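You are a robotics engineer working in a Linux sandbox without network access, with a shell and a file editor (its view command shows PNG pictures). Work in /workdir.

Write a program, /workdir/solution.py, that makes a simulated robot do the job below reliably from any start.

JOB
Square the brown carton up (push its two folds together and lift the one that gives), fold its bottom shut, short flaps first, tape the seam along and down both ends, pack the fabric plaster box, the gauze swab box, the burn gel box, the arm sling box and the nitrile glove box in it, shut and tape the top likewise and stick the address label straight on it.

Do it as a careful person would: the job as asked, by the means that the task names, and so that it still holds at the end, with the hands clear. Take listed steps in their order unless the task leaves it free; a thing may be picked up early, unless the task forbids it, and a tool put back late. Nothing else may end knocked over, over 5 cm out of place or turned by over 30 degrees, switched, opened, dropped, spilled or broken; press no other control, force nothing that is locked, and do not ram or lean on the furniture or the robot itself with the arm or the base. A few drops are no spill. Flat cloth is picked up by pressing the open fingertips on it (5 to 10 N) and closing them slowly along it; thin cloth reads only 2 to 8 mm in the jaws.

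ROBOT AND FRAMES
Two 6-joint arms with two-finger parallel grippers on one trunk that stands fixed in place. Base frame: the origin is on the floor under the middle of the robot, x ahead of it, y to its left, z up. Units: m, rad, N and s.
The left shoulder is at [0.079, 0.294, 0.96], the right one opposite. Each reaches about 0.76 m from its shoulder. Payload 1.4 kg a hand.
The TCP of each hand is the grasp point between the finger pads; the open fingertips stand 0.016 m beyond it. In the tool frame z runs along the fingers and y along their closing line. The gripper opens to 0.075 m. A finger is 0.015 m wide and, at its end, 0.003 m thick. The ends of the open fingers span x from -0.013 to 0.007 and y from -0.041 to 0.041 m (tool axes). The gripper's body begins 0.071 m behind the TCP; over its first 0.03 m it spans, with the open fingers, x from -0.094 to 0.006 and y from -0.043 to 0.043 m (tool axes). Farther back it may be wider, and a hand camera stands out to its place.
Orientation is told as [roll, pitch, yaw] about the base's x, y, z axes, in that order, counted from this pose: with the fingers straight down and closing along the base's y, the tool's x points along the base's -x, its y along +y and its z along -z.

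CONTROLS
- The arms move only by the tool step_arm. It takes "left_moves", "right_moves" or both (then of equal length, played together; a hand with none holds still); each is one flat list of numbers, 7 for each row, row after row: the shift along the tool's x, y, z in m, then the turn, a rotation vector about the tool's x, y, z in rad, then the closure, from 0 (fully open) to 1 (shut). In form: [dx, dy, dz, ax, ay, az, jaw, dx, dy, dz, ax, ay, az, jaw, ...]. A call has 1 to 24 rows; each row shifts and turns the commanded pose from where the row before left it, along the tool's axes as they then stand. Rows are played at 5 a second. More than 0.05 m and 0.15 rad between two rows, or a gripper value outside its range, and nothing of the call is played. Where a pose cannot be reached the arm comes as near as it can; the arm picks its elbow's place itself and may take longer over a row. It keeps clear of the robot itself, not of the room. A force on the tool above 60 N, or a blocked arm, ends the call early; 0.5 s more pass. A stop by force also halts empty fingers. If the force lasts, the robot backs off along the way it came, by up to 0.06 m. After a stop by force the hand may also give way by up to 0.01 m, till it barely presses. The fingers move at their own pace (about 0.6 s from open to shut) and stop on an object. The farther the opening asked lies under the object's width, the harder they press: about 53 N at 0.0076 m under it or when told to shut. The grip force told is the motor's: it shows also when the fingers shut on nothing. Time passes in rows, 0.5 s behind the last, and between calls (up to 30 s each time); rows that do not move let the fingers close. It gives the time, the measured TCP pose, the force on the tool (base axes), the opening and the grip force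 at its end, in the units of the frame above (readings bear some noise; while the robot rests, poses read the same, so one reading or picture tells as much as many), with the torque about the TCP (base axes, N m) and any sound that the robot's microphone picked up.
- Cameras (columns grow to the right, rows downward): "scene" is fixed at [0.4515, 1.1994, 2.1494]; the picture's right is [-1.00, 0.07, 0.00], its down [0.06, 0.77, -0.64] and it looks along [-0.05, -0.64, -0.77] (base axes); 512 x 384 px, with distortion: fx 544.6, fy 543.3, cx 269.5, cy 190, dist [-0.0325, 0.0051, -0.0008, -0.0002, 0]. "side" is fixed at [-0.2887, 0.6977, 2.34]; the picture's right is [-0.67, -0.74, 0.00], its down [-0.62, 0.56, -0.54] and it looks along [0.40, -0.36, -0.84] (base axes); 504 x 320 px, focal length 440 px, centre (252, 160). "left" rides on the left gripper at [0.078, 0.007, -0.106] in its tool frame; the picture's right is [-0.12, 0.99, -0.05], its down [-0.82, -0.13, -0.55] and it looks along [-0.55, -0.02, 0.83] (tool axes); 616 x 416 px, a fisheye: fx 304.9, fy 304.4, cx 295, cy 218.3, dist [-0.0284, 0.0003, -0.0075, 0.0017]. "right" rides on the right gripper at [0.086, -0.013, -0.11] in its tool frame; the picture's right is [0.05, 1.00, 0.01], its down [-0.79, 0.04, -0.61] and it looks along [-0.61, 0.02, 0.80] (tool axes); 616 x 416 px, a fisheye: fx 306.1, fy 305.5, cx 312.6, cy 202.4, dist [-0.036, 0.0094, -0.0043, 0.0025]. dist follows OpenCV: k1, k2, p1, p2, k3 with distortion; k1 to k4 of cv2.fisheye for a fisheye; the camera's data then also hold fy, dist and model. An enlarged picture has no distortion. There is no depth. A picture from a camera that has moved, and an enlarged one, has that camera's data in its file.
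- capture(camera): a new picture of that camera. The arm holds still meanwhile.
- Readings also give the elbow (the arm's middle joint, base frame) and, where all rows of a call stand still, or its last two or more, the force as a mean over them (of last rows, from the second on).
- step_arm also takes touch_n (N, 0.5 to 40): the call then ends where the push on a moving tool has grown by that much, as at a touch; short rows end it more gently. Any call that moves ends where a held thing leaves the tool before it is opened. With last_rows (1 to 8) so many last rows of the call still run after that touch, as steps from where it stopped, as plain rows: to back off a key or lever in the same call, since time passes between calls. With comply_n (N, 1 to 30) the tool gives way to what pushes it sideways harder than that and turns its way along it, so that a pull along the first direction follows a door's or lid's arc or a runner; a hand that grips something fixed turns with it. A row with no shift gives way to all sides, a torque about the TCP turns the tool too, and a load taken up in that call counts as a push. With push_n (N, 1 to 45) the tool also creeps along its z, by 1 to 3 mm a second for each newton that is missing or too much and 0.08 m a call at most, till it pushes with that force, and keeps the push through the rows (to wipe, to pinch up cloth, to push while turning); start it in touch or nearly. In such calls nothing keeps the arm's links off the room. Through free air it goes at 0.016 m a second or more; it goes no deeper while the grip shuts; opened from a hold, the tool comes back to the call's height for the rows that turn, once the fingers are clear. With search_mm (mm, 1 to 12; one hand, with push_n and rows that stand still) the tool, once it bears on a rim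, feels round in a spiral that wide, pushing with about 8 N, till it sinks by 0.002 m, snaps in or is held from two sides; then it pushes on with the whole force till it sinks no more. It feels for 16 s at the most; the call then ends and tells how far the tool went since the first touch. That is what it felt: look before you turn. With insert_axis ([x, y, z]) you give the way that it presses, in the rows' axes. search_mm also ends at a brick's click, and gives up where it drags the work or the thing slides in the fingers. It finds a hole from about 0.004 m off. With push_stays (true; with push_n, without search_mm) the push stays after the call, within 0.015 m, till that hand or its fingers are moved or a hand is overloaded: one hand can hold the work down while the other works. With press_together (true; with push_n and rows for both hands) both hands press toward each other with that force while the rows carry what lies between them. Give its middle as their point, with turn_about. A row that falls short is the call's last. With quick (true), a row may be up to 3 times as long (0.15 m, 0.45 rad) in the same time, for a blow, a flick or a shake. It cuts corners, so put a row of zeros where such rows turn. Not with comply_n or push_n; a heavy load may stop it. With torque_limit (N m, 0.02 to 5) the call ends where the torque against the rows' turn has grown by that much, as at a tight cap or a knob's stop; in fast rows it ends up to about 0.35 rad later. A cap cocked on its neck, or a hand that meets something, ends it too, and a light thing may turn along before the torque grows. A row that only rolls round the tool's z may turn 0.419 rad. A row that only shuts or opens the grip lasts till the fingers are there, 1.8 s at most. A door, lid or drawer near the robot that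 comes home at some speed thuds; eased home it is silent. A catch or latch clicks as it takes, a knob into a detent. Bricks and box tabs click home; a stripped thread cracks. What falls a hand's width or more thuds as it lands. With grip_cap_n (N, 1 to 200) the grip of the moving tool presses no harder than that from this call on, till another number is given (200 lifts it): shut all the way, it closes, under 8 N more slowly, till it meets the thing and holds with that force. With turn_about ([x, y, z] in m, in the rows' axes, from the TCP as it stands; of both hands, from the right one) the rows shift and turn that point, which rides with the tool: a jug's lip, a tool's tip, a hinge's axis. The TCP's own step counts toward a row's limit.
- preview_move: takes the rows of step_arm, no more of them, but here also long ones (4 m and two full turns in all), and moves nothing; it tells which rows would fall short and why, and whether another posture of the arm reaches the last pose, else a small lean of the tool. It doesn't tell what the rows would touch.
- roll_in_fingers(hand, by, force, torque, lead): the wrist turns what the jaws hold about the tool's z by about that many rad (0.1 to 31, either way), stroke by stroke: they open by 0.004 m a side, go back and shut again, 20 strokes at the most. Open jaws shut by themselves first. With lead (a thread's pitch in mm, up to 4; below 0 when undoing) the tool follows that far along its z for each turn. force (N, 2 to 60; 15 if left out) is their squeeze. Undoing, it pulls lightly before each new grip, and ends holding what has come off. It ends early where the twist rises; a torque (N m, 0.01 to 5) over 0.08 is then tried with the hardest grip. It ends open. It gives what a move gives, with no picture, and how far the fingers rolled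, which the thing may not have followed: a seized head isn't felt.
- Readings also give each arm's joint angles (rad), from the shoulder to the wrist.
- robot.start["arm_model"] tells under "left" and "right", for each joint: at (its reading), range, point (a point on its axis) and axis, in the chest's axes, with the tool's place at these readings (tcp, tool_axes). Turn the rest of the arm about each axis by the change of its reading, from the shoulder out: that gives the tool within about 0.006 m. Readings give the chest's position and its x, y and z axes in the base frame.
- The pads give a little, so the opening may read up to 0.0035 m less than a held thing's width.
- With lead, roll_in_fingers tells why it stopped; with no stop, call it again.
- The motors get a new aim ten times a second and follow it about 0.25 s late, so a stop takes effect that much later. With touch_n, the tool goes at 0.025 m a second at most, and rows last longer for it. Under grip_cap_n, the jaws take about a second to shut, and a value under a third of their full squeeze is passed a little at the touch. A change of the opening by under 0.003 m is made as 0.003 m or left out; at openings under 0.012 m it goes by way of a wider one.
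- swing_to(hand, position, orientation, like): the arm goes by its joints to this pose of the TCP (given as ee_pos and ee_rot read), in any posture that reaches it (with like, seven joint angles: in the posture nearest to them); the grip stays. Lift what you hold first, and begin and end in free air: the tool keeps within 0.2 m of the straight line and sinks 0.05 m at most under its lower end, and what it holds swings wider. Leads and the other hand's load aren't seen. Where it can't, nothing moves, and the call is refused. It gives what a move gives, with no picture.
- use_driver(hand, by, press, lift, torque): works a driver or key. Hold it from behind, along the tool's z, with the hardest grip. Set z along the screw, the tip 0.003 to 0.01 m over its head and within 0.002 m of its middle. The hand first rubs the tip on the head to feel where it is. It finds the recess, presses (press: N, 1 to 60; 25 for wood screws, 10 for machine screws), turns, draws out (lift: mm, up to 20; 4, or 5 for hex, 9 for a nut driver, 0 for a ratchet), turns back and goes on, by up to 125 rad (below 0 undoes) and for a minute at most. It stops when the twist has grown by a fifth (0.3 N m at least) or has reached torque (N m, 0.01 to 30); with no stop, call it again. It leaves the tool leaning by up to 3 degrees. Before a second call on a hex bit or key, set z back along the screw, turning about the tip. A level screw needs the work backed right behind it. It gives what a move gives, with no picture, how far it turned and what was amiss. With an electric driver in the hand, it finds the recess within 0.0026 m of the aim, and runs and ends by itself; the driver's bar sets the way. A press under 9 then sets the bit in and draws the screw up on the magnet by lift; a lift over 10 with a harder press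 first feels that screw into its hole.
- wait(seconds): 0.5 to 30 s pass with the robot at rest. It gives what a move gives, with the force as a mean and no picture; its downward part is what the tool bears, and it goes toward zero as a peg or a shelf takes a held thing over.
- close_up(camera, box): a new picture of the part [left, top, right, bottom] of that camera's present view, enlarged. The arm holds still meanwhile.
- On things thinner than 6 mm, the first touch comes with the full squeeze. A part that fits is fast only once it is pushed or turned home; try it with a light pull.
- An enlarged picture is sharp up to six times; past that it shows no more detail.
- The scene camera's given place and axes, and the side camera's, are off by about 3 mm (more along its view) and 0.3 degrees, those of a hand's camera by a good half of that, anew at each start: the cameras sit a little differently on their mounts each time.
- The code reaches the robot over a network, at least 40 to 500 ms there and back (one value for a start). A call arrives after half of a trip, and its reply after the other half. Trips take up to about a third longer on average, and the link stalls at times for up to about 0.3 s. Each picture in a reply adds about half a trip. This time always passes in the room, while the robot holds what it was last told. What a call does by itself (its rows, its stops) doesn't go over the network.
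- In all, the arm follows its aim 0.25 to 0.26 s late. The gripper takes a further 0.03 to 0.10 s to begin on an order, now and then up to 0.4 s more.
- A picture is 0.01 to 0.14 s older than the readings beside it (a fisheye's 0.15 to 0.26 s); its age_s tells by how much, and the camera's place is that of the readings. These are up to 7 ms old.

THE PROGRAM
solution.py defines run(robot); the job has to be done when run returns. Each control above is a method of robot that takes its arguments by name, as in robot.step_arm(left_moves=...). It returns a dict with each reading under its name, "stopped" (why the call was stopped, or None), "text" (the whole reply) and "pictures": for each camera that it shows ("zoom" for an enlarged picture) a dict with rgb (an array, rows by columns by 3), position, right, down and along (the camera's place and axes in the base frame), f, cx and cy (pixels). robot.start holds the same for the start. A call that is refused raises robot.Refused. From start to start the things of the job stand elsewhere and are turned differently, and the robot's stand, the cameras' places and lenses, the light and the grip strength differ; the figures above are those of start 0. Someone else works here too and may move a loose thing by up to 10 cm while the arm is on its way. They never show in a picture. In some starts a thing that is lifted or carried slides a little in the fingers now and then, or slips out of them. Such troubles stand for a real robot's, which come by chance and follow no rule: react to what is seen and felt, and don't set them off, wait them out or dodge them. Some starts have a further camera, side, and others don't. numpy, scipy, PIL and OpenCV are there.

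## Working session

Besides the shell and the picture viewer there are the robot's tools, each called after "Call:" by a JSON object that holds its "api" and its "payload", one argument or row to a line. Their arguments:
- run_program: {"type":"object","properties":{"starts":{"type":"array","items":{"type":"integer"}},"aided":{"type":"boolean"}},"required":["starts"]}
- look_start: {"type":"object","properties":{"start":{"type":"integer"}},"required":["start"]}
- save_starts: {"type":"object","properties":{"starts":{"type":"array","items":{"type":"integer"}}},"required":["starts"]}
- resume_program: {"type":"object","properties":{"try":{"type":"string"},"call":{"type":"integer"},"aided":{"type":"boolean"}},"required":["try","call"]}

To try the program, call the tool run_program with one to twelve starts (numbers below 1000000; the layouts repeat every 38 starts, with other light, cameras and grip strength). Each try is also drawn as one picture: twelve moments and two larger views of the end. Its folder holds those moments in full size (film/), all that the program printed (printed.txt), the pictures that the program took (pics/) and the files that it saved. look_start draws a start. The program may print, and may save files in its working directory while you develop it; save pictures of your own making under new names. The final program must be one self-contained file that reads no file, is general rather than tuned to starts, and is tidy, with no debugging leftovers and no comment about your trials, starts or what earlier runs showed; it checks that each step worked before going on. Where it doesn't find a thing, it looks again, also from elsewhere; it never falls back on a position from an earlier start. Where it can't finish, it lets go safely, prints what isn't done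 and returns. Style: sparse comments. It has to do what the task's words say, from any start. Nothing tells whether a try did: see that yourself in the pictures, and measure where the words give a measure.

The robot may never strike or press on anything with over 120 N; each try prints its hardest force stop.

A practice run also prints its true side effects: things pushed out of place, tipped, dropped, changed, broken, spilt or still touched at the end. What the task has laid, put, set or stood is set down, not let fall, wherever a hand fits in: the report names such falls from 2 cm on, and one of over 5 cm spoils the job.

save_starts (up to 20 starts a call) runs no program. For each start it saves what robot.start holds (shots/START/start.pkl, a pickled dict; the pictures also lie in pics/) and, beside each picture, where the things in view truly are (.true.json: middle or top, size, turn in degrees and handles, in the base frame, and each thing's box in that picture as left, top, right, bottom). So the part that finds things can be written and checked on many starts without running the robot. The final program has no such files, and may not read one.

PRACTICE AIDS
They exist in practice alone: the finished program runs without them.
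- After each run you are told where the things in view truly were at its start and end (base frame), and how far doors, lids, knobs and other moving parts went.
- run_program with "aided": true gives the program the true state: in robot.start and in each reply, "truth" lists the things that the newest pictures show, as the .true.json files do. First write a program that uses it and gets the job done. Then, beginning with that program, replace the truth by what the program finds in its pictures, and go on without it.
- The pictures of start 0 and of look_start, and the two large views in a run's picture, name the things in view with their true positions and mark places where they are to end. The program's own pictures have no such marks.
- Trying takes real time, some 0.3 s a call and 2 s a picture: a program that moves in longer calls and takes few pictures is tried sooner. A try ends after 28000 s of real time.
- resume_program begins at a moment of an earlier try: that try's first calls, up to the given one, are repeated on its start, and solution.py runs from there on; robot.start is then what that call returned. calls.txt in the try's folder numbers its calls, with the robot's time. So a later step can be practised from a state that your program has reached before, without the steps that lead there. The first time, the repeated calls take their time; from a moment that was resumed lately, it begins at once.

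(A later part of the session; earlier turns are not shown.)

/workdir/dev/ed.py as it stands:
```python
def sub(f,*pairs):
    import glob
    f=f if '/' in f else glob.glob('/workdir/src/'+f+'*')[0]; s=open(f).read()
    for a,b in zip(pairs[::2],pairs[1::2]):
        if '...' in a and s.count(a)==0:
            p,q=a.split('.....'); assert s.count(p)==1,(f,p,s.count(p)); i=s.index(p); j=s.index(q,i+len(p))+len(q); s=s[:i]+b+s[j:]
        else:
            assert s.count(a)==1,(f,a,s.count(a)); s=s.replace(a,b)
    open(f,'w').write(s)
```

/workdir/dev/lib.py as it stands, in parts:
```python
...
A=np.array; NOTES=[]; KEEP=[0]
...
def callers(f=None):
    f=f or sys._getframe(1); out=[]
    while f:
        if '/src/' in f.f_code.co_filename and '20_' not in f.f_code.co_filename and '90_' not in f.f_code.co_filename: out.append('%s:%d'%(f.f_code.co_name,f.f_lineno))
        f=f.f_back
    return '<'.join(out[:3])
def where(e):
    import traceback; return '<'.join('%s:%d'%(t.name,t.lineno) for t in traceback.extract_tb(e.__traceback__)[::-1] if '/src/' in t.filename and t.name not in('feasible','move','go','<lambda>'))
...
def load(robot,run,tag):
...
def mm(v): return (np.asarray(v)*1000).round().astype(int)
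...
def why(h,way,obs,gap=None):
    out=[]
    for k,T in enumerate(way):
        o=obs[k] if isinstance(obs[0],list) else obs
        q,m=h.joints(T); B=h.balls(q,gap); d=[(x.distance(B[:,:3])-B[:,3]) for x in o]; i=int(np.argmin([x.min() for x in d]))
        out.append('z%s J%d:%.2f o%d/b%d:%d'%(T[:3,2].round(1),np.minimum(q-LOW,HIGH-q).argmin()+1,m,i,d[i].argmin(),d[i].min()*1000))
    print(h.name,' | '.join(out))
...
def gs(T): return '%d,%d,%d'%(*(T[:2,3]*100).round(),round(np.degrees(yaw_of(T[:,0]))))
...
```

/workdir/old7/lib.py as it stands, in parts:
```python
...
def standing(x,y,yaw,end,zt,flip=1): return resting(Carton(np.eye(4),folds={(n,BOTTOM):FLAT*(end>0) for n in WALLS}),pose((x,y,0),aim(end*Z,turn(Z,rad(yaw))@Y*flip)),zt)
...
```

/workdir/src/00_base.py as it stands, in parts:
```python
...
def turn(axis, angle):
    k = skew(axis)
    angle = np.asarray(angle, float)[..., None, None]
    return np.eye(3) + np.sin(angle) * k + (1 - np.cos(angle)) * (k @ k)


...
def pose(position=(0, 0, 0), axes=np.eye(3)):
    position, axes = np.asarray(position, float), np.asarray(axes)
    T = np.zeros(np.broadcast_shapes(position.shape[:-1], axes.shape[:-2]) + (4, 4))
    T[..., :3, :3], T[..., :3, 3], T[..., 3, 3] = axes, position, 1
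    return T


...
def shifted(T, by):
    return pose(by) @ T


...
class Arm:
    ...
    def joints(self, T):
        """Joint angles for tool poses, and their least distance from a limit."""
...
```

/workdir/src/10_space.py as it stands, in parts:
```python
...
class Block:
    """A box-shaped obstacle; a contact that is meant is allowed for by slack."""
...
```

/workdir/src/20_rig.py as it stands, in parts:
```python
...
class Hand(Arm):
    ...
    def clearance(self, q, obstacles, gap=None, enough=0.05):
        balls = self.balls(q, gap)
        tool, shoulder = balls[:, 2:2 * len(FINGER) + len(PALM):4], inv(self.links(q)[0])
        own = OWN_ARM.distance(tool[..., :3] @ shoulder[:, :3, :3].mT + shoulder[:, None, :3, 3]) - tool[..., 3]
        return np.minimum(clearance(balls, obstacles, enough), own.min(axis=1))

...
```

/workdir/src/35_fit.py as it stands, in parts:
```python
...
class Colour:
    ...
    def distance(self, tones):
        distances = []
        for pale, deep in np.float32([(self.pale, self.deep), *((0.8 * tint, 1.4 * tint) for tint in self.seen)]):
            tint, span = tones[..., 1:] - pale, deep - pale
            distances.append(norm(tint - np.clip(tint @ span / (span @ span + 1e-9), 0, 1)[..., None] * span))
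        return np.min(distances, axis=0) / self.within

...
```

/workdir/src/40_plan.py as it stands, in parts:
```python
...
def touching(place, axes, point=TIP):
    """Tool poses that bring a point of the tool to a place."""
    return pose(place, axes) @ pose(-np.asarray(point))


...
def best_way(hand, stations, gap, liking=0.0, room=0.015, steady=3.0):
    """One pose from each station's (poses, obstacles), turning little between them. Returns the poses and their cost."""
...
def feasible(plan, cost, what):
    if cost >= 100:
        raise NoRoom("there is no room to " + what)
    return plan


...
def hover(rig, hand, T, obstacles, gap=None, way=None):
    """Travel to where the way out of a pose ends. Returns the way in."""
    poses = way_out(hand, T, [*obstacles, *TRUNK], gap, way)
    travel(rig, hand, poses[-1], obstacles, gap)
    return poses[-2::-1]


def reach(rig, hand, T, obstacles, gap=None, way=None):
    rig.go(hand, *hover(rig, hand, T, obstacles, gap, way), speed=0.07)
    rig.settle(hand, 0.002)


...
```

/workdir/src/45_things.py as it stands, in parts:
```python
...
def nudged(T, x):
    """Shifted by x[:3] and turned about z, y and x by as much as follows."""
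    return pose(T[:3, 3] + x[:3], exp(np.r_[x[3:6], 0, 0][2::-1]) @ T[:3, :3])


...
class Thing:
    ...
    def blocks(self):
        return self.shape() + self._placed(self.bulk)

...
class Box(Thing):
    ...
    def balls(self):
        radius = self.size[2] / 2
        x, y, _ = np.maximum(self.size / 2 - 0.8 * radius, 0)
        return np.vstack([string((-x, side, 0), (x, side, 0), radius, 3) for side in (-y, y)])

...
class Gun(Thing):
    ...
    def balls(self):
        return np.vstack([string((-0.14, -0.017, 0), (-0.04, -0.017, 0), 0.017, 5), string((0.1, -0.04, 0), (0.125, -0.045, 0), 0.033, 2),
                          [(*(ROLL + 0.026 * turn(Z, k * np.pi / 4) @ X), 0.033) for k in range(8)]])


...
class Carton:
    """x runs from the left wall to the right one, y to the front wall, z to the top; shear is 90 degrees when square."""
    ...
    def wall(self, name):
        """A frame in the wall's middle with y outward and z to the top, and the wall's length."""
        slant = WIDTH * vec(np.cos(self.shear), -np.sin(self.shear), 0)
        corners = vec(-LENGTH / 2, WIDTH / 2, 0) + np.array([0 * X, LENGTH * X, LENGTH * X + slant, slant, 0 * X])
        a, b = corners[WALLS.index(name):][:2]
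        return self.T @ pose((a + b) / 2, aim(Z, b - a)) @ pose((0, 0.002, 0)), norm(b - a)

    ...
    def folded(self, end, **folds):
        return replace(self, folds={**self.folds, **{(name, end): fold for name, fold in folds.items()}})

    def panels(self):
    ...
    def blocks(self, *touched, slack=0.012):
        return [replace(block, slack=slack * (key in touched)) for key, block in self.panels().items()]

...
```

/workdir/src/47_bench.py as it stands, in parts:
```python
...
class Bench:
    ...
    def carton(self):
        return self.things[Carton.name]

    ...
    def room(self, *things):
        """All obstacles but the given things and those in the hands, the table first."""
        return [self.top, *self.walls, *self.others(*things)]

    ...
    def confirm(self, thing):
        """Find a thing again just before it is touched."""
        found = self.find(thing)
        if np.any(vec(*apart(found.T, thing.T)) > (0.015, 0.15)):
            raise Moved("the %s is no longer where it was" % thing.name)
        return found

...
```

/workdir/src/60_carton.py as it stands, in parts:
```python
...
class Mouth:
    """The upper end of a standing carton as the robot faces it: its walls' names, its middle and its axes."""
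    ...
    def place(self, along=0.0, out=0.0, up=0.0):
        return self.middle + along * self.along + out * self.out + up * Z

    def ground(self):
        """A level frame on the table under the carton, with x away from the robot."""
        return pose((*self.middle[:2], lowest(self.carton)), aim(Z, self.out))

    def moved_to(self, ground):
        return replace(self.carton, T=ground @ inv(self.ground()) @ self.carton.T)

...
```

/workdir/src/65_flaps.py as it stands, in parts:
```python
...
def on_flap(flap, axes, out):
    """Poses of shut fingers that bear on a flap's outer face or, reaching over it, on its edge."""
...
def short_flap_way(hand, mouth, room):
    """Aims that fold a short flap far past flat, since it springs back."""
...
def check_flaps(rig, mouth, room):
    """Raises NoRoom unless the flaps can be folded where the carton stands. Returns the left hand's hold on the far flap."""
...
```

```bash
cd /workdir && cat src/85_layout.py src/75_pack.py | grep -v '^\s*$'
```

```text
# ---------------------------------------------------------------- sharing out the table
def crowded(grounds, zone, things):
    """For each level frame, how many of the things lie in a zone that is built over it."""
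    return sum(clearance(placed(inv(grounds) @ thing.T, thing.balls()), [zone]) < 0.004 for thing in things)
class Layout:
    """Where the carton is to stand for each piece of work, and where the gun lies meanwhile."""
    def __init__(self, rig, bench):
        self.rig, self.bench, self.home = rig, bench, None
        self.fixed = bench.room(Carton, GUN, *BOXES)
        self.folding, self.taping = {}, {}
        bench.zones = {Carton.name: []}
        for end in (BOTTOM, TOP):
            mouth = Mouth(standing(Carton(pose()).folded(BOTTOM, **dict.fromkeys(WALLS, FLAT * (end == TOP))), pose(), end))
            self.taping[end] = self.place_taping(Mouth(mouth.folded(FLAT, FLAT, FLAT)))
            self.folding[end] = self.place_folding(mouth, self.taping[end])
        self.keep_squaring_free(self.place_squaring(self.fixed))
        self.place_gun([box for box in bench.boxes if grasp_costs(rig, box, box.T, bench.room(box)).min() < 100])
    def place(self, balls, liking, check, reach):
        zone = Block(pose(), 2 * vec(HALF_WIDTH + 0.025, HALF + reach, 0.06))
        middle = self.bench.carton.folds_at().mean(axis=0)
        ground = choose_ground(self.bench, balls, self.fixed, lambda grounds: liking(grounds) + 8 * np.abs(grounds[:, 1, 3] - middle[1])
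                               + crowded(grounds, zone, self.bench.boxes), check, "work on the carton")
        self.bench.zones[Carton.name].append(replace(zone, T=ground))
        return ground
    def place_taping(self, mouth, most=3.5):
        left, right = self.rig.hands
        stations = gun_stations(mouth)
        def liking(grounds):
            T = grounds[:, None] @ stations @ GUN.holds()[0][FOR_TAPING, None, None]
            taping = (unease(right, T, [], None).max(axis=2) + unease(right, T[:, :, 5], TRUNK, 0.02, 0.03)).min(axis=0)
            holding = unease(left, grounds @ touching(mouth.place(0.03, 0.01, 0.05), flap_holding_axes(mouth)), [], None)
            on_gun = crowded(grounds, Block(pose(), 2 * vec(HALF_WIDTH, HALF, 0.1)), [self.bench.gun]) * (mouth.end == TOP)
            yaw_lacks = rad(55) + 2 * (grounds[:, 1, 3] + 0.05) - np.arcsin(grounds[:, 1, 0])
            return taping + 2 * holding + 3 * on_gun + 8 * np.maximum(yaw_lacks, 0) + 100 * (yaw_lacks > 0.45)
        def check(ground):
            check_taping(self.rig, Mouth(mouth.moved_to(ground)), self.fixed, most)
            return ground
        balls = np.vstack([carton_balls(mouth.carton), *placed(stations[[0, 5]], GUN.balls())])
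        try:
            return self.place(balls, liking, check, 0.08 if mouth.end == TOP else 0.025)
        except NoRoom:
            return self.place_taping(feasible(mouth, 10 * most, "tape the carton"), 2 * most)
    def place_folding(self, mouth, taping):
        errors = np.array([nudged(pose(), error) for error in ((0, 0, 0, 0), (0.012, 0.012, 0, -0.1), (0.012, -0.012, 0, 0.1))])
        def liking(grounds):
            holding = unease(self.rig.right, grounds[:, None] @ errors @ over_short_flaps(mouth, 0.02), [], None)
            return holding[:, 0] + np.minimum(holding[:, 1:], 4).sum(axis=1) + 15 * effort(grounds, taping)
        def check(ground):
            hold = check_flaps(self.rig, Mouth(mouth.moved_to(ground)), self.fixed)
            drag = between(ground, taping, (0.5, 1)) @ inv(ground) @ hold
            return feasible(ground, unease(self.rig.left, drag, self.fixed + TRUNK, CARD).max(), "draw the carton along")
        return self.place(carton_balls(mouth.carton), liking, check, 0.035)
    def place_squaring(self, room):
        """The flat carton, shifted as little as will let it be squared and stood up."""
        flat = self.bench.carton
        for along, away in sorted(product((0, 0.03, 0.06, 0.09, -0.04, -0.08), (0, 0.03, 0.05, 0.08, -0.04)), key=lambda by: norm(vec(*by) - 0.01)):
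            carton = replace(flat, T=flat.T @ pose((along, 0, away)))
            stages = opening_stages(replace(carton, T=carton.T @ pose((-0.004, 0, -0.006))))
            lying = replace(stages[-1], shear=FLAT)
            if (all(fold_way(hand, stages, room)[2] < 100 for hand in self.rig.hands)
                    and passes(rolling_way, self.rig, lying, standing(lying, self.folding[BOTTOM], BOTTOM), room)):
                return carton
        return flat
    def keep_squaring_free(self, flat):
        stages = opening_stages(flat)
        zones = eased(self.bench.carton.blocks() + flat.blocks(), -0.01)
        for hand in self.rig.hands:
            plans = [fold_way(hand, stages, room) for room in (self.bench.room(Carton, GUN), self.fixed)]
            way, gap, _ = plans[0] if plans[0][-1] < plans[1][-1] + 1.5 else plans[1]
            zones.append(low_part(Cluster(np.vstack(placed(np.array(way), tool_balls(gap)))), self.bench))
        self.bench.zones["squaring"] = zones
    def place_gun(self, loose):
        rig, bench, gun = self.rig, self.bench, self.bench.gun
        first = grasp_costs(rig, gun, gun.T, bench.room(GUN, Carton))
        then = np.full(first.shape, 25.0)
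        then[1, FOR_TAPING] = 1, 0
        place, _, cost = find_place(rig, bench, gun, first, then, bench.room(GUN, *loose) + bench.kept_free(gun), loose)
        self.rest = feasible(place, cost, "turn the tape gun round")
        bench.zones[GUN.name] = eased(replace(gun, T=place).blocks(), -0.012) + [Block(place @ pose((-0.05, -0.017, 0)), vec(0.08, 0.11, 0.05))]
    def make_room(self):
        """Move the boxes that are in the way, as far as they can be moved now."""
        rig, bench = self.rig, self.bench
        mouth = Mouth(standing(Carton(pose()).folded(BOTTOM, **dict.fromkeys(WALLS, FLAT)), self.folding[TOP], TOP))
        for _, name in product(range(3), [box.name for box in bench.boxes]):
            box = bench.things[name]
            if clearance(placed(box.T[None], box.balls()), bench.kept_free(box))[0] < 0.004:
                then = np.min([packing_costs(rig, box, mouth, slot, [])[1].min(axis=0) for slot in QUARTERS], axis=0)
                passes(put_aside, rig, bench, box, np.minimum(then, then.min() + 5))
    def square_up(self):
        rig, bench = self.rig, self.bench
        if bench.carton.shear < rad(10):
            flat = self.place_squaring(self.fixed + bench.gun.blocks())
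            self.keep_squaring_free(flat)
            self.make_room()
            shift_flat(rig, bench, flat.T[:3, 3])
        square(rig, bench)
        del bench.zones["squaring"]
    def ready_gun(self):
        """Lay the gun out of the way, turned so that it can be taken for taping."""
        rig, bench = self.rig, self.bench
        self.make_room()
        if clearance(placed(self.rest[None], GUN.balls()), bench.others(GUN))[0] < 0.005:
            self.place_gun([])
        costs = grasp_costs(rig, GUN, self.rest, bench.room(GUN))
        hand = rig.hands[fetch(rig, bench, GUN, feasible(costs, costs.min(), "lay down the tape gun"))[0]]
        if self.home is None:
            self.home = hand.thing.T
        lay(rig, bench, hand, self.rest)
    def return_gun(self):
        rig, bench = self.rig, self.bench
        offs = np.array(list(product((0, -0.014, 0.014), (0, -0.014, 0.014), (0,), (0, -0.2, 0.2))))
        places = np.array([nudged(self.home, off) for off in offs])
        bench.zones = {}
        for _ in range(3):
            costs = grasp_costs(rig, GUN, places, bench.room(GUN)) + norm(offs * (100, 100, 0, 7))[:, None, None]
            costs[clearance(placed(places, GUN.balls()), bench.others(GUN)) < 0.008] = 1e4
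            if costs.min() < 100:
                return bring(rig, bench, GUN, places, costs)
            bench.find(bench.carton)
            start = swivel(rig, bench).ground()
            home = eased(replace(GUN, T=self.home).blocks(), -0.01) + [Block(self.home @ pose(-0.1 * X), vec(0.2, 0.13, 0.2))]
            slide(rig, bench, lambda grounds: 25 * effort(grounds, start), home)
        raise Failed("the tape gun's place is not free")
# ---------------------------------------------------------------- packing
FLOOR = -0.0965
QUARTERS, ON_TOP = list(product((-1, 1), repeat=2)), (0, 0)
def slot_pose(box, mouth, slot, packed):
    """In a quarter of the carton's floor, or across the middle on top of the packed boxes."""
    along, out = slot
    up = FLOOR + box.size[2] / 2 + (0 if along else max(other.size[2] for other in packed))
    return pose(mouth.place(along * (box.size[0] / 2 + 0.009), out * 0.032, up), aim(Z, mouth.along if along else mouth.out))
def packing_costs(rig, box, mouth, slot, packed):
    """Poses in which a box may be let go in a slot, and their costs."""
    (along, out), place = slot, slot_pose(box, mouth, slot, packed)[:3, 3]
    if along:
        places = np.array([pose(place + (0.024 * lean + lift) * Z, turn(Z, yaw) @ turn(mouth.along, -out * lean) @ aim(Z, mouth.along))
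                           for (lean, lift), yaw in product(((0.15, 0), (0.3, 0), (0.2, 0.006), (0.2, 0.011)), (0, -0.15, 0.15))])
    else:
        places = np.array([pose(place + off * mouth.out, aim(Z, mouth.out)) for off in (0, -0.022, 0.022)])
    floor = Block(pose(mouth.place(up=FLOOR - 0.01)), vec(0.3, 0.3, 0.02))
    walls = [replace(block, slack=0.004 + 0.005 * (key[1] == TOP)) for key, block in mouth.carton.panels().items() if key[1] != BOTTOM]
    costs = grasp_costs(rig, box, places, [floor, *walls, *eased([other.shape()[0] for other in packed], 0.015)], box.size[1] + 0.006)
    return places, costs + 200 * (places[:, 2, 3, None, None] - place[2])
def pack_one(rig, bench):
    """Pack the box that goes in most easily; the widest ones come last."""
    mouth, plans = Mouth(bench.find(bench.carton)), []
    for box in bench.boxes:
        first = grasp_costs(rig, box, box.T, bench.room(box))
        for slot in [slot for slot in QUARTERS if slot not in bench.packed] or [ON_TOP]:
            places, costs = packing_costs(rig, box, mouth, slot, bench.packed.values())
            plans.append((np.min(np.minimum(first, HANDY) + costs) + 20 * (first.min() > 100) + 100 * box.size[1], box, slot, places, costs))
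    _, box, slot, places, costs = min(plans, key=lambda plan: plan[0])
    bring(rig, bench, box, places, costs)
    bench.packed[slot] = replace(bench.things.pop(box.name), T=slot_pose(box, mouth, slot, bench.packed.values()))
```

```bash
cd /workdir && ls /tmp/dry_*.pkl | wc -l; cat dev/t_dry.py | cut -c1-220; grep -v '^\s*$' src/10_space.py | sed -n 1,200p | grep -A14 "^FINGER\|^def tool_balls" | head -40
```

```text
38
from lib import *
def g(T): return '%d,%d,%d'%(*(T[:2,3]*100).round(),round(np.degrees(yaw_of(T[:,0]))))
def dry(st,upto=99,J=None):
    w=IdealBench(st,J); b=w.rig; t0=time.time(); NOTES.clear(); out=''; words='layout'; lay_=None
    try:
        bring_within_reach(b,w); lay_=Layout(b,w); out=' '.join(g(T) for T in (lay_.folding[-1],lay_.taping[-1],lay_.folding[1],lay_.taping[1],lay_.rest))
        for k,(words,step) in enumerate(steps_of(b,w,lay_)[:upto]):
            pickle.dump((b,w,lay_,k),open(f'/tmp/dry_{st}.pkl','wb')); step()
        res='OK'; out=''
    except Failed as e: res='FAIL %s: %s @%s'%(words,str(e).replace('there is no room to ','NR '),where(e))+(' '+tried())*('choose_ground' in where(e))
    print(st,out,res,b.n,'%ds'%(time.time()-t0),*sorted(set(n.split('<')[0]+n[-9:] for n in NOTES))[:3],flush=True)
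if __name__=='__main__':
    from multiprocessing import Pool
    with Pool(2) as p: p.starmap(dry,[(st,int(sys.argv[2]) if len(sys.argv)>2 else 99) for st in eval(sys.argv[1])],1)
FINGER = np.vstack([string((back + t / 2, t / 2, z), (0.007 - t / 2, t / 2, z), t / 2, 4) for z, t, back in SECTIONS])
PALM = np.vstack([string((-0.088, y, -0.083), (-0.005, y, -0.083), 0.015, 5) for y in (-0.033, 0, 0.033)]
                 + [string((-0.044, 0, -0.11), (-0.044, 0, -0.18), 0.036, 3),
                    string((0.005, 0, -0.128), (0.065, 0, -0.122), 0.012, 4), [(0.087, 0, -0.118, 0.026)]])
LIMBS = (string((0, 0, 0.09), (0, 0, UPPER), 0.05, 4),
         np.vstack([string((-0.057, -0.028, 0.018), (-0.057, 0.028, 0.018), 0.058, 2),
                    np.linspace((-0.06, 0, 0.09, 0.041), (-0.06, 0, 0.246, 0.051), 5)]),
         np.vstack([string((-0.04, 0, WRIST), (-0.075, 0, WRIST), 0.036, 2), [(-0.055, 0, 0.03, 0.036)]]))
OWN_ARM = Cluster(string((0, 0, 0), (0, 0, UPPER), 0.05, 7))
def tool_balls(gap):
    finger = FINGER + (0, gap / 2, 0, 0)
    return np.vstack([finger, finger * (1, -1, 1, 1), PALM])
def clearance(balls, obstacles, enough=0.05):
    """Least distance between each set of balls and the obstacles."""
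    least = np.full(len(balls), enough)
    leaders = np.arange(balls.shape[1]) // 6 * 6
    reach = np.maximum.reduceat(norm(balls[..., :3] - balls[:, leaders, :3]) + balls[..., 3], leaders[::6], axis=1)
    for obstacle in obstacles:
        near = obstacle.distance(balls[:, ::6, :3]) - reach < least[:, None]
        if near.any():
            sets, which = np.nonzero(near[:, leaders // 6])
            np.minimum.at(least, sets, obstacle.distance(balls[sets, which, :3]) - balls[sets, which, 3])
    return least
def eased(blocks, slack):
```

```bash
cd /workdir && cat > dev/t2.py <<'EOF'
from lib import *
STRADDLE=0.028
def new_way(hand, mouth, room):
    name, folds = mouth.left if hand.side > 0 else mouth.right, rad(np.arange(-15, 136, 15))
    folds[0] += min(mouth.fold(name), 0)
    fence = Block(pose(mouth.place(-0.1 * hand.side, 0, 0.25), aim(Z, mouth.along)), (0.2, 0.6, 0.42))
    flaps, inward = mouth.carton.flap(name, mouth.end, folds)[0], -mouth.carton.wall(name)[0][:3, 1]
    dips, leans, twists = np.array(list(product(np.arange(0.6, 2.2, 0.15), np.arange(-1.05, 1.06, 0.15), (-0.5, -0.25, 0, 0.25, 0.5)))).T
    axes = turn(Z, twists) @ turn(inward, leans) @ turn(np.cross(Z, inward), dips) @ aim(inward, np.cross(Z, inward))
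    holds = np.stack([touching((0, 0, 0), axes, (0, -STRADDLE / 2, 0.016)) @ pose(axes=turn(Z, flip)) for flip in (0, np.pi)], axis=1)
    stations = []
    for flap, fold in zip(flaps, folds):
        fit_ones = (dips < max(fold, 1.4)) & (np.abs(twists) <= max(0.5 * fold, 0)) & (axes[:, :, 2] @ flap[:3, 1] < -np.cos(1.1 + max(1.2 - fold, 0)))
        T = shifted(holds[fit_ones].reshape(-1, 4, 4), at(flap, (0, CARD / 2, np.interp(fold, (1.3, 2.1), (0.064, 0.044)))))
        stations.append((T, [*room, *TRUNK, fence, *mouth.folded(fold).blocks(*mouth.flaps(), slack=0.006)]))
    return best_way(hand, stations, STRADDLE, room=0.012)+(stations,)
def old_way(hand, mouth, room):
    try: short_flap_way(hand,mouth,room); return 0
    except NoRoom: return 100
def one(st):
    b,w,lay,k=pickle.load(open(f'/tmp/dry_{st}.pkl','rb')); out=''
    for end in (BOTTOM,TOP):
        for e,sh in (((0,0,0,0),90),((.01,.01,0,-.07),85),((-.01,-.01,0,.07),85)):
            c=replace(Carton(pose()),shear=rad(sh)).folded(BOTTOM, **dict.fromkeys(WALLS, FLAT * (end == TOP)))
            m=Mouth(Mouth(standing(c,pose(),end)).moved_to(nudged(lay.folding[end],A(e))))
            out+=' '+'/'.join('%d%s'%(min(new_way(h,m,lay.fixed)[1],999),'*'*(old_way(h,m,lay.fixed)>0)) for h in b.hands)
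        out+=' | '+gs(lay.folding[end])
    print(st,out,flush=True)
if __name__=='__main__':
    from multiprocessing import Pool
    with Pool(2) as p: p.map(one,range(0,38,2),1)
EOF
time dev/py t2.py
```

```text
2  18/22 18/19 18/133 | 46,-5,25 18/122 18/18 18/379* | 43,-16,15
0  18/130 18/22 19/260* | 44,0,35 17/21 17/19 19/126 | 44,5,35
6  19/137 18/123 19/386* | 43,-6,30 17/20 17/18 19/125 | 43,-6,25
4  21/138 19/124 21*/700* | 36,-1,40 18/19 18/17 19/125 | 40,-14,15
8  19/20 19/20 19/128* | 52,-5,20 18/126 18/20 18/247* | 52,-5,25
10  18/20 18/20 18/127 | 48,3,30 17/134 18/23 18/275* | 51,-3,30
14  18/20 17/20 18/126 | 46,2,30 18/125 18/20 18/364* | 48,-13,20
12  19/136 18/123 20/857* | 40,-8,30 19/124 18/20 21/837* | 40,-8,30
18  18/23 17/20 18/137* | 43,8,40 17/20 17/19 17/127 | 49,3,30
16  19/135 18/24 19/278* | 43,3,40 19/132 18/22 21/387* | 43,-3,35
20  18/24 18/20 18/140* | 48,0,30 18/124 18/19 18/244* | 49,-11,20
22  18/125 18/20 18/251* | 44,-8,25 18/123 18/19 19/360* | 43,-13,20
24  18/20 18/20 18/129 | 51,0,25 17/22 17/19 18/129 | 51,-3,25
26  17/21 17/20 18/137* | 46,7,35 17/133 17/23 20/269* | 46,5,40
28  18/124 18/18 19/136* | 41,-8,25 19/125 18/20 20/947* | 41,-11,25
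30  20/125 18/18 20/242* | 33,-11,25 18/20 17/17 20/125 | 40,-11,20
32  18/124 18/18 18/136* | 44,-11,20 18/127 18/21 20/376* | 44,-6,30
34  18/126 18/20 19/252* | 43,-5,30 17/20 17/18 19/125 | 44,-6,25
36  18/136 18/23 18/277* | 49,-8,25 18/137 18/23 18/281* | 52,-8,25
real	1m22.111s
user	2m34.084s
sys	0m2.846s
```

```bash
cd /workdir && sed -n 151,157p dev/lib.py | cut -c1-330; cat > dev/t1.py <<'EOF'
from t2 import *
for st,end,e,sh in ((0,-1,(0,0,0,0),90),(4,-1,(-.01,-.01,0,.07),85),(12,-1,(-.01,-.01,0,.07),85),(10,1,(-.01,-.01,0,.07),85)):
    b,w,lay,k=pickle.load(open(f'/tmp/dry_{st}.pkl','rb'))
    c=replace(Carton(pose()),shear=rad(sh)).folded(BOTTOM, **dict.fromkeys(WALLS, FLAT * (end == TOP)))
    m=Mouth(Mouth(standing(c,pose(),end)).moved_to(nudged(lay.folding[end],A(e)))); h=b.right
    way,cost,stations=new_way(h,m,lay.fixed); print(st,cost)
    names=['room']*len(lay.fixed)+['trunk']*3+['fence']+[str(k).replace(m.near,'NEAR').replace(m.far,'FAR') for k in m.carton.panels()]
    for i,(T,(_,obs)) in enumerate(zip(way,stations)):
        q,mg=h.joints(T); B=h.balls(q,STRADDLE); D=A([o.distance(B[:,:3])-B[:,3] for o in obs]); o,k=np.unravel_index(D.argmin(),D.shape)
        if i in (1,3,5,7,8,9,10): print(' ',i,q.round(1),'%.2f'%mg,'z',(T[:3,2]@np.c_[m.out,m.along,Z]).round(1),'x',(T[:3,0]@np.c_[m.out,m.along,Z]).round(1),names[o],k,mm(D.min()),mm(h.clearance(q[None],[],STRADDLE)))
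print(2*len(FINGER),len(PALM))
EOF
dev/py t1.py
```

```text
def why(h,way,obs,gap=None):
    out=[]
    for k,T in enumerate(way):
        o=obs[k] if isinstance(obs[0],list) else obs
        q,m=h.joints(T); B=h.balls(q,gap); d=[(x.distance(B[:,:3])-B[:,3]) for x in o]; i=int(np.argmin([x.min() for x in d]))
        out.append('z%s J%d:%.2f o%d/b%d:%d'%(T[:3,2].round(1),np.minimum(q-LOW,HIGH-q).argmin()+1,m,i,d[i].argmin(),d[i].min()*1000))
    print(h.name,' | '.join(out))
0 130.02538558846527
  1 [ 0.2  0.6  1.1  1.  -0.9 -0.5] 0.49 z [ 0.5  0.6 -0.6] x [-0.7 -0.  -0.7] ('right', -1) 37 7 [50]
  3 [ 0.3  0.6  1.3  0.8 -0.9 -0.4] 0.66 z [ 0.5  0.6 -0.6] x [-0.7 -0.  -0.7] ('right', -1) 39 5 [50]
  5 [ 0.3  0.5  1.4  0.6 -0.9 -0.1] 0.68 z [ 0.6  0.6 -0.6] x [-0.8  0.2 -0.6] ('right', -1) 39 4 [50]
  7 [ 0.3  0.6  1.4  0.6 -0.7  0.3] 0.79 z [ 0.5  0.5 -0.7] x [-0.8  0.5 -0.3] ('right', -1) 39 3 [50]
  8 [ 0.3  0.8  1.1  0.9 -0.6  0.3] 0.51 z [ 0.4  0.5 -0.8] x [-0.9  0.5 -0.1] ('right', -1) 39 4 [50]
  9 [ 0.4  0.8  1.   1.  -0.5  0.3] 0.42 z [ 0.4  0.4 -0.9] x [-0.9  0.5 -0.1] ('right', -1) 36 3 [50]
  10 [ 0.4  0.9  1.   1.1 -0.3  0.3] 0.33 z [ 0.3  0.3 -0.9] x [-0.9  0.5 -0.1] fence 100 -3 [50]
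4 700.739775421436
  1 [ 0.1  0.4  1.6  0.9 -1.2 -0.9] 0.32 z [ 0.7  0.7 -0.3] x [-0.5  0.  -0.9] ('right', -1) 39 7 [50]
  3 [ 0.2  0.5  1.6  1.1 -1.3 -1.1] 0.25 z [ 0.6  0.8 -0.3] x [-0.5  0.  -0.9] ('right', -1) 39 4 [50]
  5 [ 0.2  0.5  1.6  1.  -1.2 -0.9] 0.32 z [ 0.5  0.8 -0.4] x [-0.6  0.1 -0.8] fence 96 -2 [50]
  7 [ 0.3  0.6  1.4  1.2 -1.1 -0.8] 0.35 z [ 0.4  0.8 -0.5] x [-0.8  0.1 -0.6] fence 96 -3 [50]
  8 [ 0.3  0.7  1.3  1.1 -0.8 -0.2] 0.40 z [ 0.3  0.7 -0.7] x [-0.9  0.3 -0.1] fence 96 -6 [50]
  9 [ 0.4  0.8  1.1  1.3 -0.5  0.2] 0.22 z [ 0.2  0.5 -0.9] x [-0.8  0.5  0.1] fence 95 -12 [50]
  10 [ 0.5  0.9  0.9  1.5 -0.3  0.3] 0.07 z [-0.   0.3 -1. ] x [-0.8  0.5  0.1] fence 95 -22 [50]
12 857.0929572541129
  1 [-0.2  0.6  1.6  1.4 -1.2  1.6] 0.15 z [ 0.5  0.8 -0.4] x [ 0.6 -0.1  0.8] ('right', -1) 48 1 [50]
  3 [-0.1  0.6  1.6  1.4 -1.1  1.6] 0.16 z [ 0.4  0.8 -0.4] x [0.6 0.1 0.8] fence 95 1 [50]
  5 [-0.   0.5  1.7  1.3 -1.   1.8] 0.23 z [ 0.3  0.8 -0.5] x [0.7 0.1 0.7] fence 95 -3 [50]
  7 [-0.   0.6  1.8  1.1 -1.   1.8] 0.22 z [ 0.3  0.8 -0.5] x [0.7 0.1 0.7] right 24 -7 [50]
  8 [ 0.   0.5  1.7  1.1 -0.8  1.9] 0.13 z [ 0.2  0.7 -0.7] x [0.8 0.3 0.6] fence 96 -6 [50]
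  9 [ 0.2  0.6  1.4  1.  -0.5  0.2] 0.50 z [ 0.3  0.4 -0.9] x [-0.8  0.6  0. ] fence 95 -17 [50]
  10 [ 0.3  0.6  1.3  1.1 -0.2  0.3] 0.40 z [ 0.1  0.2 -1. ] x [-0.8  0.6  0. ] fence 95 -26 [50]
10 275.30491866873524
  1 [ 0.1  0.9  1.   1.  -1.  -0.8] 0.37 z [ 0.6  0.7 -0.5] x [-0.6 -0.1 -0.8] ('left', 1) 37 7 [50]
  3 [ 0.1  1.   1.   1.  -1.1 -0.6] 0.33 z [ 0.5  0.8 -0.4] x [-0.7  0.1 -0.7] ('left', 1) 39 3 [50]
  5 [ 0.1  0.9  1.2  0.8 -1.1 -0.5] 0.41 z [ 0.5  0.8 -0.4] x [-0.7  0.1 -0.7] ('left', 1) 38 4 [50]
  7 [ 0.1  0.9  1.3  0.5 -1.  -0.1] 0.55 z [ 0.6  0.7 -0.5] x [-0.8  0.4 -0.4] ('left', 1) 38 3 [50]
  8 [ 0.2  1.   1.1  0.8 -0.8 -0. ] 0.48 z [ 0.5  0.6 -0.7] x [-0.9  0.4 -0.3] fence 100 3 [50]
  9 [ 0.2  1.1  0.7  1.1 -0.5  0.1] 0.15 z [ 0.3  0.4 -0.9] x [-0.9  0.4 -0.1] fence 100 -12 [50]
  10 [ 0.3  1.2  0.7  1.1 -0.4  0.1] 0.12 z [ 0.3  0.3 -0.9] x [-0.9  0.4 -0.1] fence 100 -22 [50]
72 23
```

```bash
cd /workdir && sed -i 's/(0.2, 0.6, 0.42)/(0.2, 0.28, 0.42)/' dev/t2.py src/65_flaps.py && sed -i 's/((-.01,-.01,0,.07),85))/((-.015,-.015,0,.1),82))/; s/range(0,38,2)/range(0,38,4)/' dev/t2.py && dev/py t2.py; dev/py t1.py | sed -n '9,24p'
```

```text
0  18/19 18/19 19/19 | 44,0,35 17/19 17/19 20/18 | 44,5,35
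4  21/18 19/18 19/19 | 36,-1,40 18/16 18/16 20/17 | 40,-14,15
8  19/19 19/20 18/20 | 52,-5,20 18/19 18/19 18/19 | 52,-5,25
12  19/18 18/17 19/19 | 40,-8,30 19/17 18/17 19/19 | 40,-8,30
16  19/19 18/20 19/20 | 43,3,40 19/17 18/17 19/18 | 43,-3,35
20  18/19 18/20 18/20 | 48,0,30 18/17 18/17 19/18 | 49,-11,20
24  18/19 18/20 18/20 | 51,0,25 17/19 17/19 18/19 | 51,-3,25
28  18/18 18/17 19/17 | 41,-8,25 19/17 18/17 20/18 | 41,-11,25
32  18/18 18/17 18/17 | 44,-11,20 18/17 18/17 20/18 | 44,-6,30
36  18/19 18/20 18/20 | 49,-8,25 18/19 18/19 19/19 | 52,-8,25
4 18.343765253420564
  1 [ 0.4  0.5  1.1  1.3 -0.3 -0.3] 0.23 z [ 0.3  0.2 -0.9] x [-1.   0.1 -0.3] ('right', -1) 36 6 [50]
  3 [ 0.5  0.5  1.2  1.2 -0.3 -0.2] 0.31 z [ 0.3  0.2 -0.9] x [-1.   0.1 -0.3] ('right', -1) 39 6 [50]
  5 [ 0.5  0.4  1.3  1.1 -0.3 -0.1] 0.43 z [ 0.3  0.2 -0.9] x [-1.   0.1 -0.3] ('right', -1) 39 5 [50]
  7 [ 0.6  0.4  1.5  1.  -0.3 -0.1] 0.56 z [ 0.3  0.2 -0.9] x [-1.   0.1 -0.3] ('right', -1) 39 4 [50]
  8 [ 0.5  0.5  1.5  0.9 -0.3 -0.1] 0.60 z [ 0.3  0.2 -0.9] x [-1.   0.1 -0.3] ('right', -1) 39 4 [50]
  9 [ 0.5  0.5  1.5  0.9 -0.3 -0.2] 0.62 z [ 0.3  0.2 -0.9] x [-1.   0.1 -0.3] ('right', -1) 39 3 [50]
  10 [ 0.5  0.5  1.5  0.9 -0.3 -0.2] 0.65 z [ 0.3  0.2 -0.9] x [-1.   0.1 -0.3] ('right', -1) 39 3 [50]
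12 17.982177305812325
  1 [ 0.2  0.5  1.2  1.2 -0.3 -0.3] 0.29 z [ 0.3  0.2 -0.9] x [-1.   0.1 -0.3] ('right', -1) 38 6 [50]
  3 [ 0.3  0.4  1.3  1.2 -0.3 -0.2] 0.36 z [ 0.3  0.2 -0.9] x [-1.   0.1 -0.3] ('right', -1) 39 6 [50]
  5 [ 0.4  0.4  1.4  1.1 -0.3 -0.1] 0.48 z [ 0.3  0.2 -0.9] x [-1.   0.1 -0.3] ('right', -1) 39 5 [50]
  7 [ 0.4  0.4  1.6  0.9 -0.3 -0.1] 0.61 z [ 0.3  0.2 -0.9] x [-1.   0.1 -0.3] ('right', -1) 39 4 [50]
  8 [ 0.3  0.4  1.6  0.9 -0.3 -0.2] 0.65 z [ 0.3  0.2 -0.9] x [-1.   0.1 -0.3] ('right', -1) 39 4 [50]
  9 [ 0.3  0.4  1.6  0.9 -0.3 -0.2] 0.67 z [ 0.3  0.2 -0.9] x [-1.   0.1 -0.3] ('right', -1) 39 3 [50]
  10 [ 0.3  0.4  1.6  0.8 -0.3 -0.2] 0.70 z [ 0.3  0.2 -0.9] x [-1.   0.1 -0.3] ('right', -1) 39 3 [50]
```

```bash
cd /workdir && grep -n "on_flap" src/*.py; cat > dev/t1.py <<'EOF'
from ed import sub
sub('65','''def on_flap(flap, axes, out):.....def fold_short_flaps(rig, bench):''','''def short_flap_way(hand, mouth, room):
    """Aims that fold a short flap far past flat, since it springs back. The fingers straddle its edge, so that a pad bears on it."""
    name, folds = mouth.left if hand.side > 0 else mouth.right, rad(np.arange(-10, 141, 15).clip(None, 135))
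    folds[0] += min(mouth.fold(name), 0)
    fence = Block(pose(mouth.place(-0.1 * hand.side, 0, 0.25), aim(Z, mouth.along)), (0.2, 0.28, 0.42))
    flaps, inward = mouth.carton.flap(name, mouth.end, folds)[0], -mouth.carton.wall(name)[0][:3, 1]
    dips, leans = np.array(list(product(np.arange(0.6, 2.2, 0.15), np.arange(-1.05, 1.06, 0.15)))).T
    axes = turn(inward, leans) @ turn(np.cross(Z, inward), dips) @ aim(inward, np.cross(Z, inward))
    holds = touching((0, 0, 0), axes, (0, -STRADDLE / 2, 0.016))[:, None] @ pose(axes=turn(Z, (0, np.pi)))
    stations = []
    for flap, fold in zip(flaps, folds):
        tip_first = (dips < max(fold, 1.4)) & (axes[:, :, 2] @ flap[:3, 1] < -np.cos(1.1 + max(1.2 - fold, 0)))
        T = shifted(holds[tip_first].reshape(-1, 4, 4), at(flap, (0, CARD / 2, np.interp(fold, (1.3, 2.1), (0.062, 0.044)))))
        stations.append((T, [*room, *TRUNK, fence, *mouth.folded(fold).blocks(*mouth.flaps("left", "right"))]))
    way = feasible(*best_way(hand, stations, STRADDLE, room=0.012), "fold the short flaps")
    return [Aim(T, STRADDLE, -3.5 * (fold > 0) * flap[:3, 1]) for T, flap, fold in zip(way, flaps, folds)]


def fold_short_flaps(rig, bench):''',
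'''        reach(rig, hand, way[0].T, bench.room(), 0)
    bench.confirm(mouth.carton)
    rig.lead''','''        hover(rig, hand, way[0].T, bench.room(), STRADDLE, way=Z)
    seen = bench.confirm(mouth.carton).T @ inv(mouth.carton.T)
    for hand in rig.hands:
        ways[hand] = [replace(goal, T=seen @ goal.T) for goal in ways[hand]]
        reach(rig, hand, ways[hand][0].T, bench.room(), STRADDLE, way=Z)
    rig.lead''',
'''SHANK = vec(-0.008, 0, -0.004)
''','''SHANK = vec(-0.008, 0, -0.004)
STRADDLE = 0.03
''')
EOF
dev/py t1.py; dev/solt 'resume=("098_start42",5),upto=6' '(.357,-.016,.95),.17,("scene",),after=220,most=15,w=280'
```

```text
src/65_flaps.py:13:def on_flap(flap, axes, out):
src/65_flaps.py:32:        stations.append((on_flap(flap, axes, out), [*room, *TRUNK, fence, *mouth.folded(fold).blocks(*mouth.flaps(), slack=0.006)]))
import ok
```

Call:
{"api": "resume_program", "payload": {
  "try": "098_start42",
  "call": 208,
  "aided": true
}}

```text
start 42: the program ran to its end; ended at 375 s after 33 calls; force stops 0; side effects: none; picture: runs/103_start42/film.png
truly, at the start (base frame, m): brown carton middle [0.399, 0.068, 0.748], turned -91.0 degrees; fabric plaster box middle [0.258, 0.229, 0.759], turned 97.0 degrees; brown carton inside top [0.354, 0.069, 0.825], turned -91.0 degrees; gauze swab box middle [0.282, -0.409, 0.765], turned 115.0 degrees; burn gel box middle [0.331, 0.382, 0.761], turned -41.0 degrees; arm sling box middle [0.424, 0.222, 0.761], turned -150.0 degrees; nitrile glove box middle [0.502, -0.455, 0.762], turned 55.0 degrees; address label middle [0.531, 0.31, 0.821], turned -91.0 degrees; brown carton left bottom flap middle [0.315, 0.105, 0.754], turned to 0.0 degrees (shut 90.0, open 0.0);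 brown carton front bottom flap middle [0.31, 0.07, 0.748], turned to 0.0 degrees (shut 90.0, open 0.0); brown carton left wall middle [0.4, 0.103, 0.754], turned to 2.0 degrees (shut 90.0, open 0.0); red tape gun middle [0.412, -0.28, 0.775], turned 10.0 degrees; brown carton left top flap middle [0.484, 0.101, 0.754], turned to 0.0 degrees (shut 90.0, open 0.0); brown carton front top flap middle [0.487, 0.066, 0.748], turned to 0.0 degrees (shut 90.0, open 0.0); brown carton back bottom flap middle [0.306, -0.079, 0.757], turned to 0.0 degrees (shut 90.0, open 0.0); brown carton back wall middle [0.395, -0.082, 0.757], turned to 178.0 degrees (shut 90.0, open 0.0)
truly, at the end (base frame, m): brown carton middle [0.432, 0.028, 0.873], turned 131.0 degrees; fabric plaster box middle [0.275, 0.3, 0.759], turned 90.0 degrees; brown carton inside top [0.374, -0.022, 0.917], turned 131.0 degrees; gauze swab box middle [0.249, -0.398, 0.765], turned 90.0 degrees; burn gel box middle [0.331, 0.382, 0.761], turned -41.0 degrees; arm sling box middle [0.433, 0.338, 0.761], turned 119.0 degrees; nitrile glove box middle [0.502, -0.455, 0.762], turned 55.0 degrees; address label middle [0.531, 0.31, 0.821], turned -91.0 degrees; brown carton right wall middle [0.294, 0.071, 0.873], turned to 81.4 degrees (shut 90.0, open 0.0); brown carton right top flap middle [0.294, 0.071, 0.788], turned to 0.0 degrees (shut 90.0, open 0.0); brown carton right bottom flap middle [0.294, 0.071, 0.958], turned to -0.0 degrees (shut 90.0, open 0.0); brown carton back wall middle [0.302, -0.055, 0.873], turned to 98.6 degrees (shut 90.0, open 0.0); brown carton front top flap middle [0.431, 0.028, 0.784], turned to 1.2 degrees (shut 90.0, open 0.0); brown carton back top flap middle [0.303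, -0.055, 0.784], turned to 0.5 degrees (shut 90.0, open 0.0); brown carton front bottom flap middle [0.432, 0.028, 0.961], turned to -0.0 degrees (shut 90.0, open 0.0); brown carton back bottom flap middle [0.3, -0.057, 0.961], turned to -4.9 degrees (shut 90.0, open 0.0)
truly, parts that move: brown carton left bottom flap turns from 90 (shut) to 0 (open) degrees: 0 at the start, 0 to 0 on the way, 0 at the end; brown carton front bottom flap turns from 90 (shut) to 0 (open) degrees: 0 at the start, 0 to 0 on the way, -0 at the end; brown carton left wall turns from 90 (shut) to 0 (open) degrees: 2 at the start, 2 to 84.8 on the way, 81.4 at the end; brown carton left top flap turns from 90 (shut) to 0 (open) degrees: 0 at the start, 0 to 0 on the way, -0 at the end; brown carton front top flap turns from 90 (shut) to 0 (open) degrees: 0 at the start, 0 to 1.3 on the way, 1.2 at the end; brown carton back bottom flap turns from 90 (shut) to 0 (open) degrees: 0 at the start, -4.9 to 0 on the way, -4.9 at the end; brown carton back wall turns from 90 (shut) to 0 (open) degrees: 178 at the start, 95.2 to 178 on the way, 98.6 at the end; brown carton right wall turns from 90 (shut) to 0 (open) degrees: 84.8 at the start, 81.4 to 84.8 on the way, 81.4 at the end
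FAILED fold the bottom's short flaps 241 a pose was out of reach play:217<reach:181<clasp:109<slide:212<stand:226
```

```bash
cd /workdir && tail -4 runs/103_start42/log.txt | cut -c1-260; dev/who 103_start42 209 245 | tail -5; cat > dev/t1.py <<'EOF'
from lib import *
import lib
b,w,lay=load(None,'098_start42','5')
m=Mouth(w.carton); print(gs(m.ground()),folds(w.carton))
_bw=lib.best_way
def bw(h,st,gap,*a,**k):
    way,c=_bw(h,st,gap,*a,**k)
    print(callers(),round(c)); 
    if c>100 or 'clasp' in callers(): why(h,way,[s[1] for s in st],gap); print(len(w.room(Carton)),h.joints(way[0])[0])
    return way,c
lib.best_way=bw
try: check_flaps(b,m,w.room(Carton))
except NoRoom as e: print(e,where(e))
EOF
dev/py t1.py
```

```text
219 SEE carton confirm:174<clasp:110 sile 43/34 d 1,1,0/0 sh=85 bb=-3 ft=3 ERR -5,2,0/0 sh84 
237 SEE carton clasp:118<slide:212 sisc 47/54 d 1,-3,-1/1 sh=82 bb=-3 ft=2
240 TEXT reach:181<clasp:109<slide:212 left hand OOR: row 16 (row 16: the arm would meet the robot's body; short by 0.006 m and 0.0 rad)
FAILED a pose was out of reach play:217<reach:181<clasp:109<slide:212<stand:226 
213 travel:149 r[447 -152 852] g0.0 F[-0.6 -0.3 -1. ] e[4 0 4]
214 reach:181 r[437 -132 850] g0.0 F[-0.5 -0.3 -0.2] e[0 0 2]
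215 reach:182 r[436 -133 849] g0.0 F[0. -0.1 -0. ] e[2 0 3]
216 reach:182 r[435 -132 848] g0.0 F[0.2 0.5 -0.4] e[2 0 4]
217 reach:182 r[437 -132 852] g0.0 F[0. 0.5 -1.4] e[1 -1 0]
36,-2,39 sh=85 bb=-3 ft=2
edge_way:64<check_flaps:96 3
short_flap_way:28<check_flaps:98 127
left z[ 0.7 -0.4 -0.6] J3:0.66 o25/b0:12 | z[ 0.7 -0.4 -0.6] J3:0.70 o25/b3:12 | z[ 0.7 -0.4 -0.6] J3:0.72 o25/b3:11 | z[ 0.7 -0.4 -0.6] J3:0.73 o25/b3:10 | z[ 0.7 -0.4 -0.6] J3:0.73 o25/b3:9 | z[ 0.7 -0.4 -0.6] J3:0.71 o25/b3:9 | z[ 0.7 -0.4 -0.6] J3:0.67 o22/b32:8 | z[ 0.6 -0.3 -0.7] J3:0.77 o25/b3:9 | z[ 0.6 -0.2 -0.8] J6:0.8
17 [-0.777 -0.569  2.395  0.414 -0.152 -1.107]
there is no room to fold the short flaps short_flap_way:28<check_flaps:98
```

```bash
cd /workdir && cat > dev/t3.py <<'EOF'
from ed import sub
sub('65','''    dips, leans = np.array(list(product(np.arange(0.6, 2.2, 0.15), np.arange(-1.05, 1.06, 0.15)))).T
    axes = turn(inward''','''    dips, leans, twists = np.array(list(product(np.arange(0.6, 2.2, 0.15), np.arange(-1.05, 1.06, 0.15), np.arange(-2, 3) / 4))).T
    axes = turn(Z, twists) @ turn(inward''',
'''        T = shifted(holds[tip_first].reshape(-1, 4, 4), at(flap, (0, CARD / 2, np.interp(fold, (1.3, 2.1), (0.062, 0.044)))))
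''','''        spot = at(flap, (0, CARD / 2, np.interp(fold, (1.3, 2.1), (0.062, 0.044)))) - 0.012 * mouth.out
        T = shifted(holds[tip_first & (np.abs(twists) <= max(fold / 2, 0))].reshape(-1, 4, 4), spot)
''')
EOF
dev/py t3.py; dev/py t1.py | cut -c1-900; cat > dev/t2.py <<'EOF'
from lib import *
import lib
_bw=lib.best_way; C=[]
def bw(*a,**k):
    r=_bw(*a,**k); C.append(r[1]); return r
lib.best_way=bw
def one(st):
    b,w,lay,k=pickle.load(open(f'/tmp/dry_{st}.pkl','rb')); out=''
    for end in (BOTTOM,TOP):
        for e,sh in (((0,0,0,0),87),((.012,.012,0,-.07),85),((-.012,-.012,0,.07),83),((-.012,.012,0,0),85),((.012,-.012,0,0),85)):
            c=replace(Carton(pose()),shear=rad(sh)).folded(BOTTOM, **dict.fromkeys(WALLS, FLAT * (end == TOP)))
            m=Mouth(Mouth(standing(c,pose(),end)).moved_to(nudged(lay.folding[end],A(e)))); C.clear()
            try: check_flaps(b,m,lay.fixed); out+=' %d'%max(C)
            except NoRoom as e: out+=' '+where(e).split('<')[0].replace('_flap_way','')
        out+=' | '+gs(lay.folding[end])
    print(st,out,flush=True)
if __name__=='__main__':
    from multiprocessing import Pool
    with Pool(2) as p: p.map(one,range(0,38,2),1)
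EOF
dev/py t2.py
```

```text
36,-2,39 sh=85 bb=-3 ft=2
edge_way:65<check_flaps:97 3
short_flap_way:29<check_flaps:99 12
short_flap_way:29<check_flaps:99 7
2  8 8 8 8 8 | 46,-5,25 9 9 edge_way:65 9 9 | 43,-16,15
0  9 8 9 8 9 | 44,0,35 9 9 short:29 9 9 | 44,5,35
4  13 10 short:29 12 12 | 36,-1,40 9 9 edge_way:65 9 9 | 40,-14,15
6  9 8 9 9 9 | 43,-6,30 9 9 short:29 10 10 | 43,-6,25
8  8 7 8 8 8 | 52,-5,20 9 8 short:29 9 9 | 52,-5,25
10  8 8 8 8 8 | 48,3,30 9 9 short:29 9 9 | 51,-3,30
12  10 8 10 9 9 | 40,-8,30 short:29 11 short:29 short:29 short:29 | 40,-8,30
14  8 8 8 8 8 | 46,2,30 9 9 short:29 9 9 | 48,-13,20
16  9 8 10 9 9 | 43,3,40 short:29 10 short:29 short:29 short:29 | 43,-3,35
18  8 8 9 8 8 | 43,8,40 9 8 short:29 9 9 | 49,3,30
20  8 8 8 8 8 | 48,0,30 9 9 short:29 9 9 | 49,-11,20
22  8 8 9 8 8 | 44,-8,25 9 9 short:29 9 9 | 43,-13,20
24  8 7 8 8 8 | 51,0,25 9 8 short:29 9 9 | 51,-3,25
26  8 8 8 8 8 | 46,7,35 10 9 short:29 11 11 | 46,5,40
28  9 8 9 8 8 | 41,-8,25 11 9 short:29 short:29 short:29 | 41,-11,25
30  11 9 11 11 10 | 33,-11,25 9 9 short:29 10 10 | 40,-11,20
32  8 8 8 8 8 | 44,-11,20 11 9 short:29 short:29 short:29 | 44,-6,30
34  9 8 9 9 9 | 43,-5,30 9 9 short:29 9 9 | 44,-6,25
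36  8 8 8 8 8 | 49,-8,25 9 9 short:29 9 9 | 52,-8,25
```

```bash
cd /workdir && sed -i 's/\*mouth.folded(fold).blocks(\*mouth.flaps("left", "right"))\]/*mouth.folded(fold).blocks(*mouth.flaps(), slack=0.008)]/; s/best_way(hand, stations, STRADDLE, room=0.012)/best_way(hand, stations, STRADDLE)/' src/65_flaps.py && sed -i 's/range(0,38,2)/(4,12,16,28,32,0)/' dev/t2.py && dev/py t2.py
```

```text
4  22 20 short:29 22 22 | 36,-1,40 19 18 edge_way:65 19 19 | 40,-14,15
12  20 20 21 20 20 | 40,-8,30 short:29 20 short:29 short:29 short:29 | 40,-8,30
16  19 19 20 20 20 | 43,3,40 short:29 19 short:29 short:29 short:29 | 43,-3,35
28  19 19 20 20 20 | 41,-8,25 20 19 short:29 short:29 short:29 | 41,-11,25
32  19 19 20 19 19 | 44,-11,20 20 19 short:29 short:29 short:29 | 44,-6,30
0  19 19 20 20 20 | 44,0,35 19 19 short:29 19 19 | 44,5,35
```

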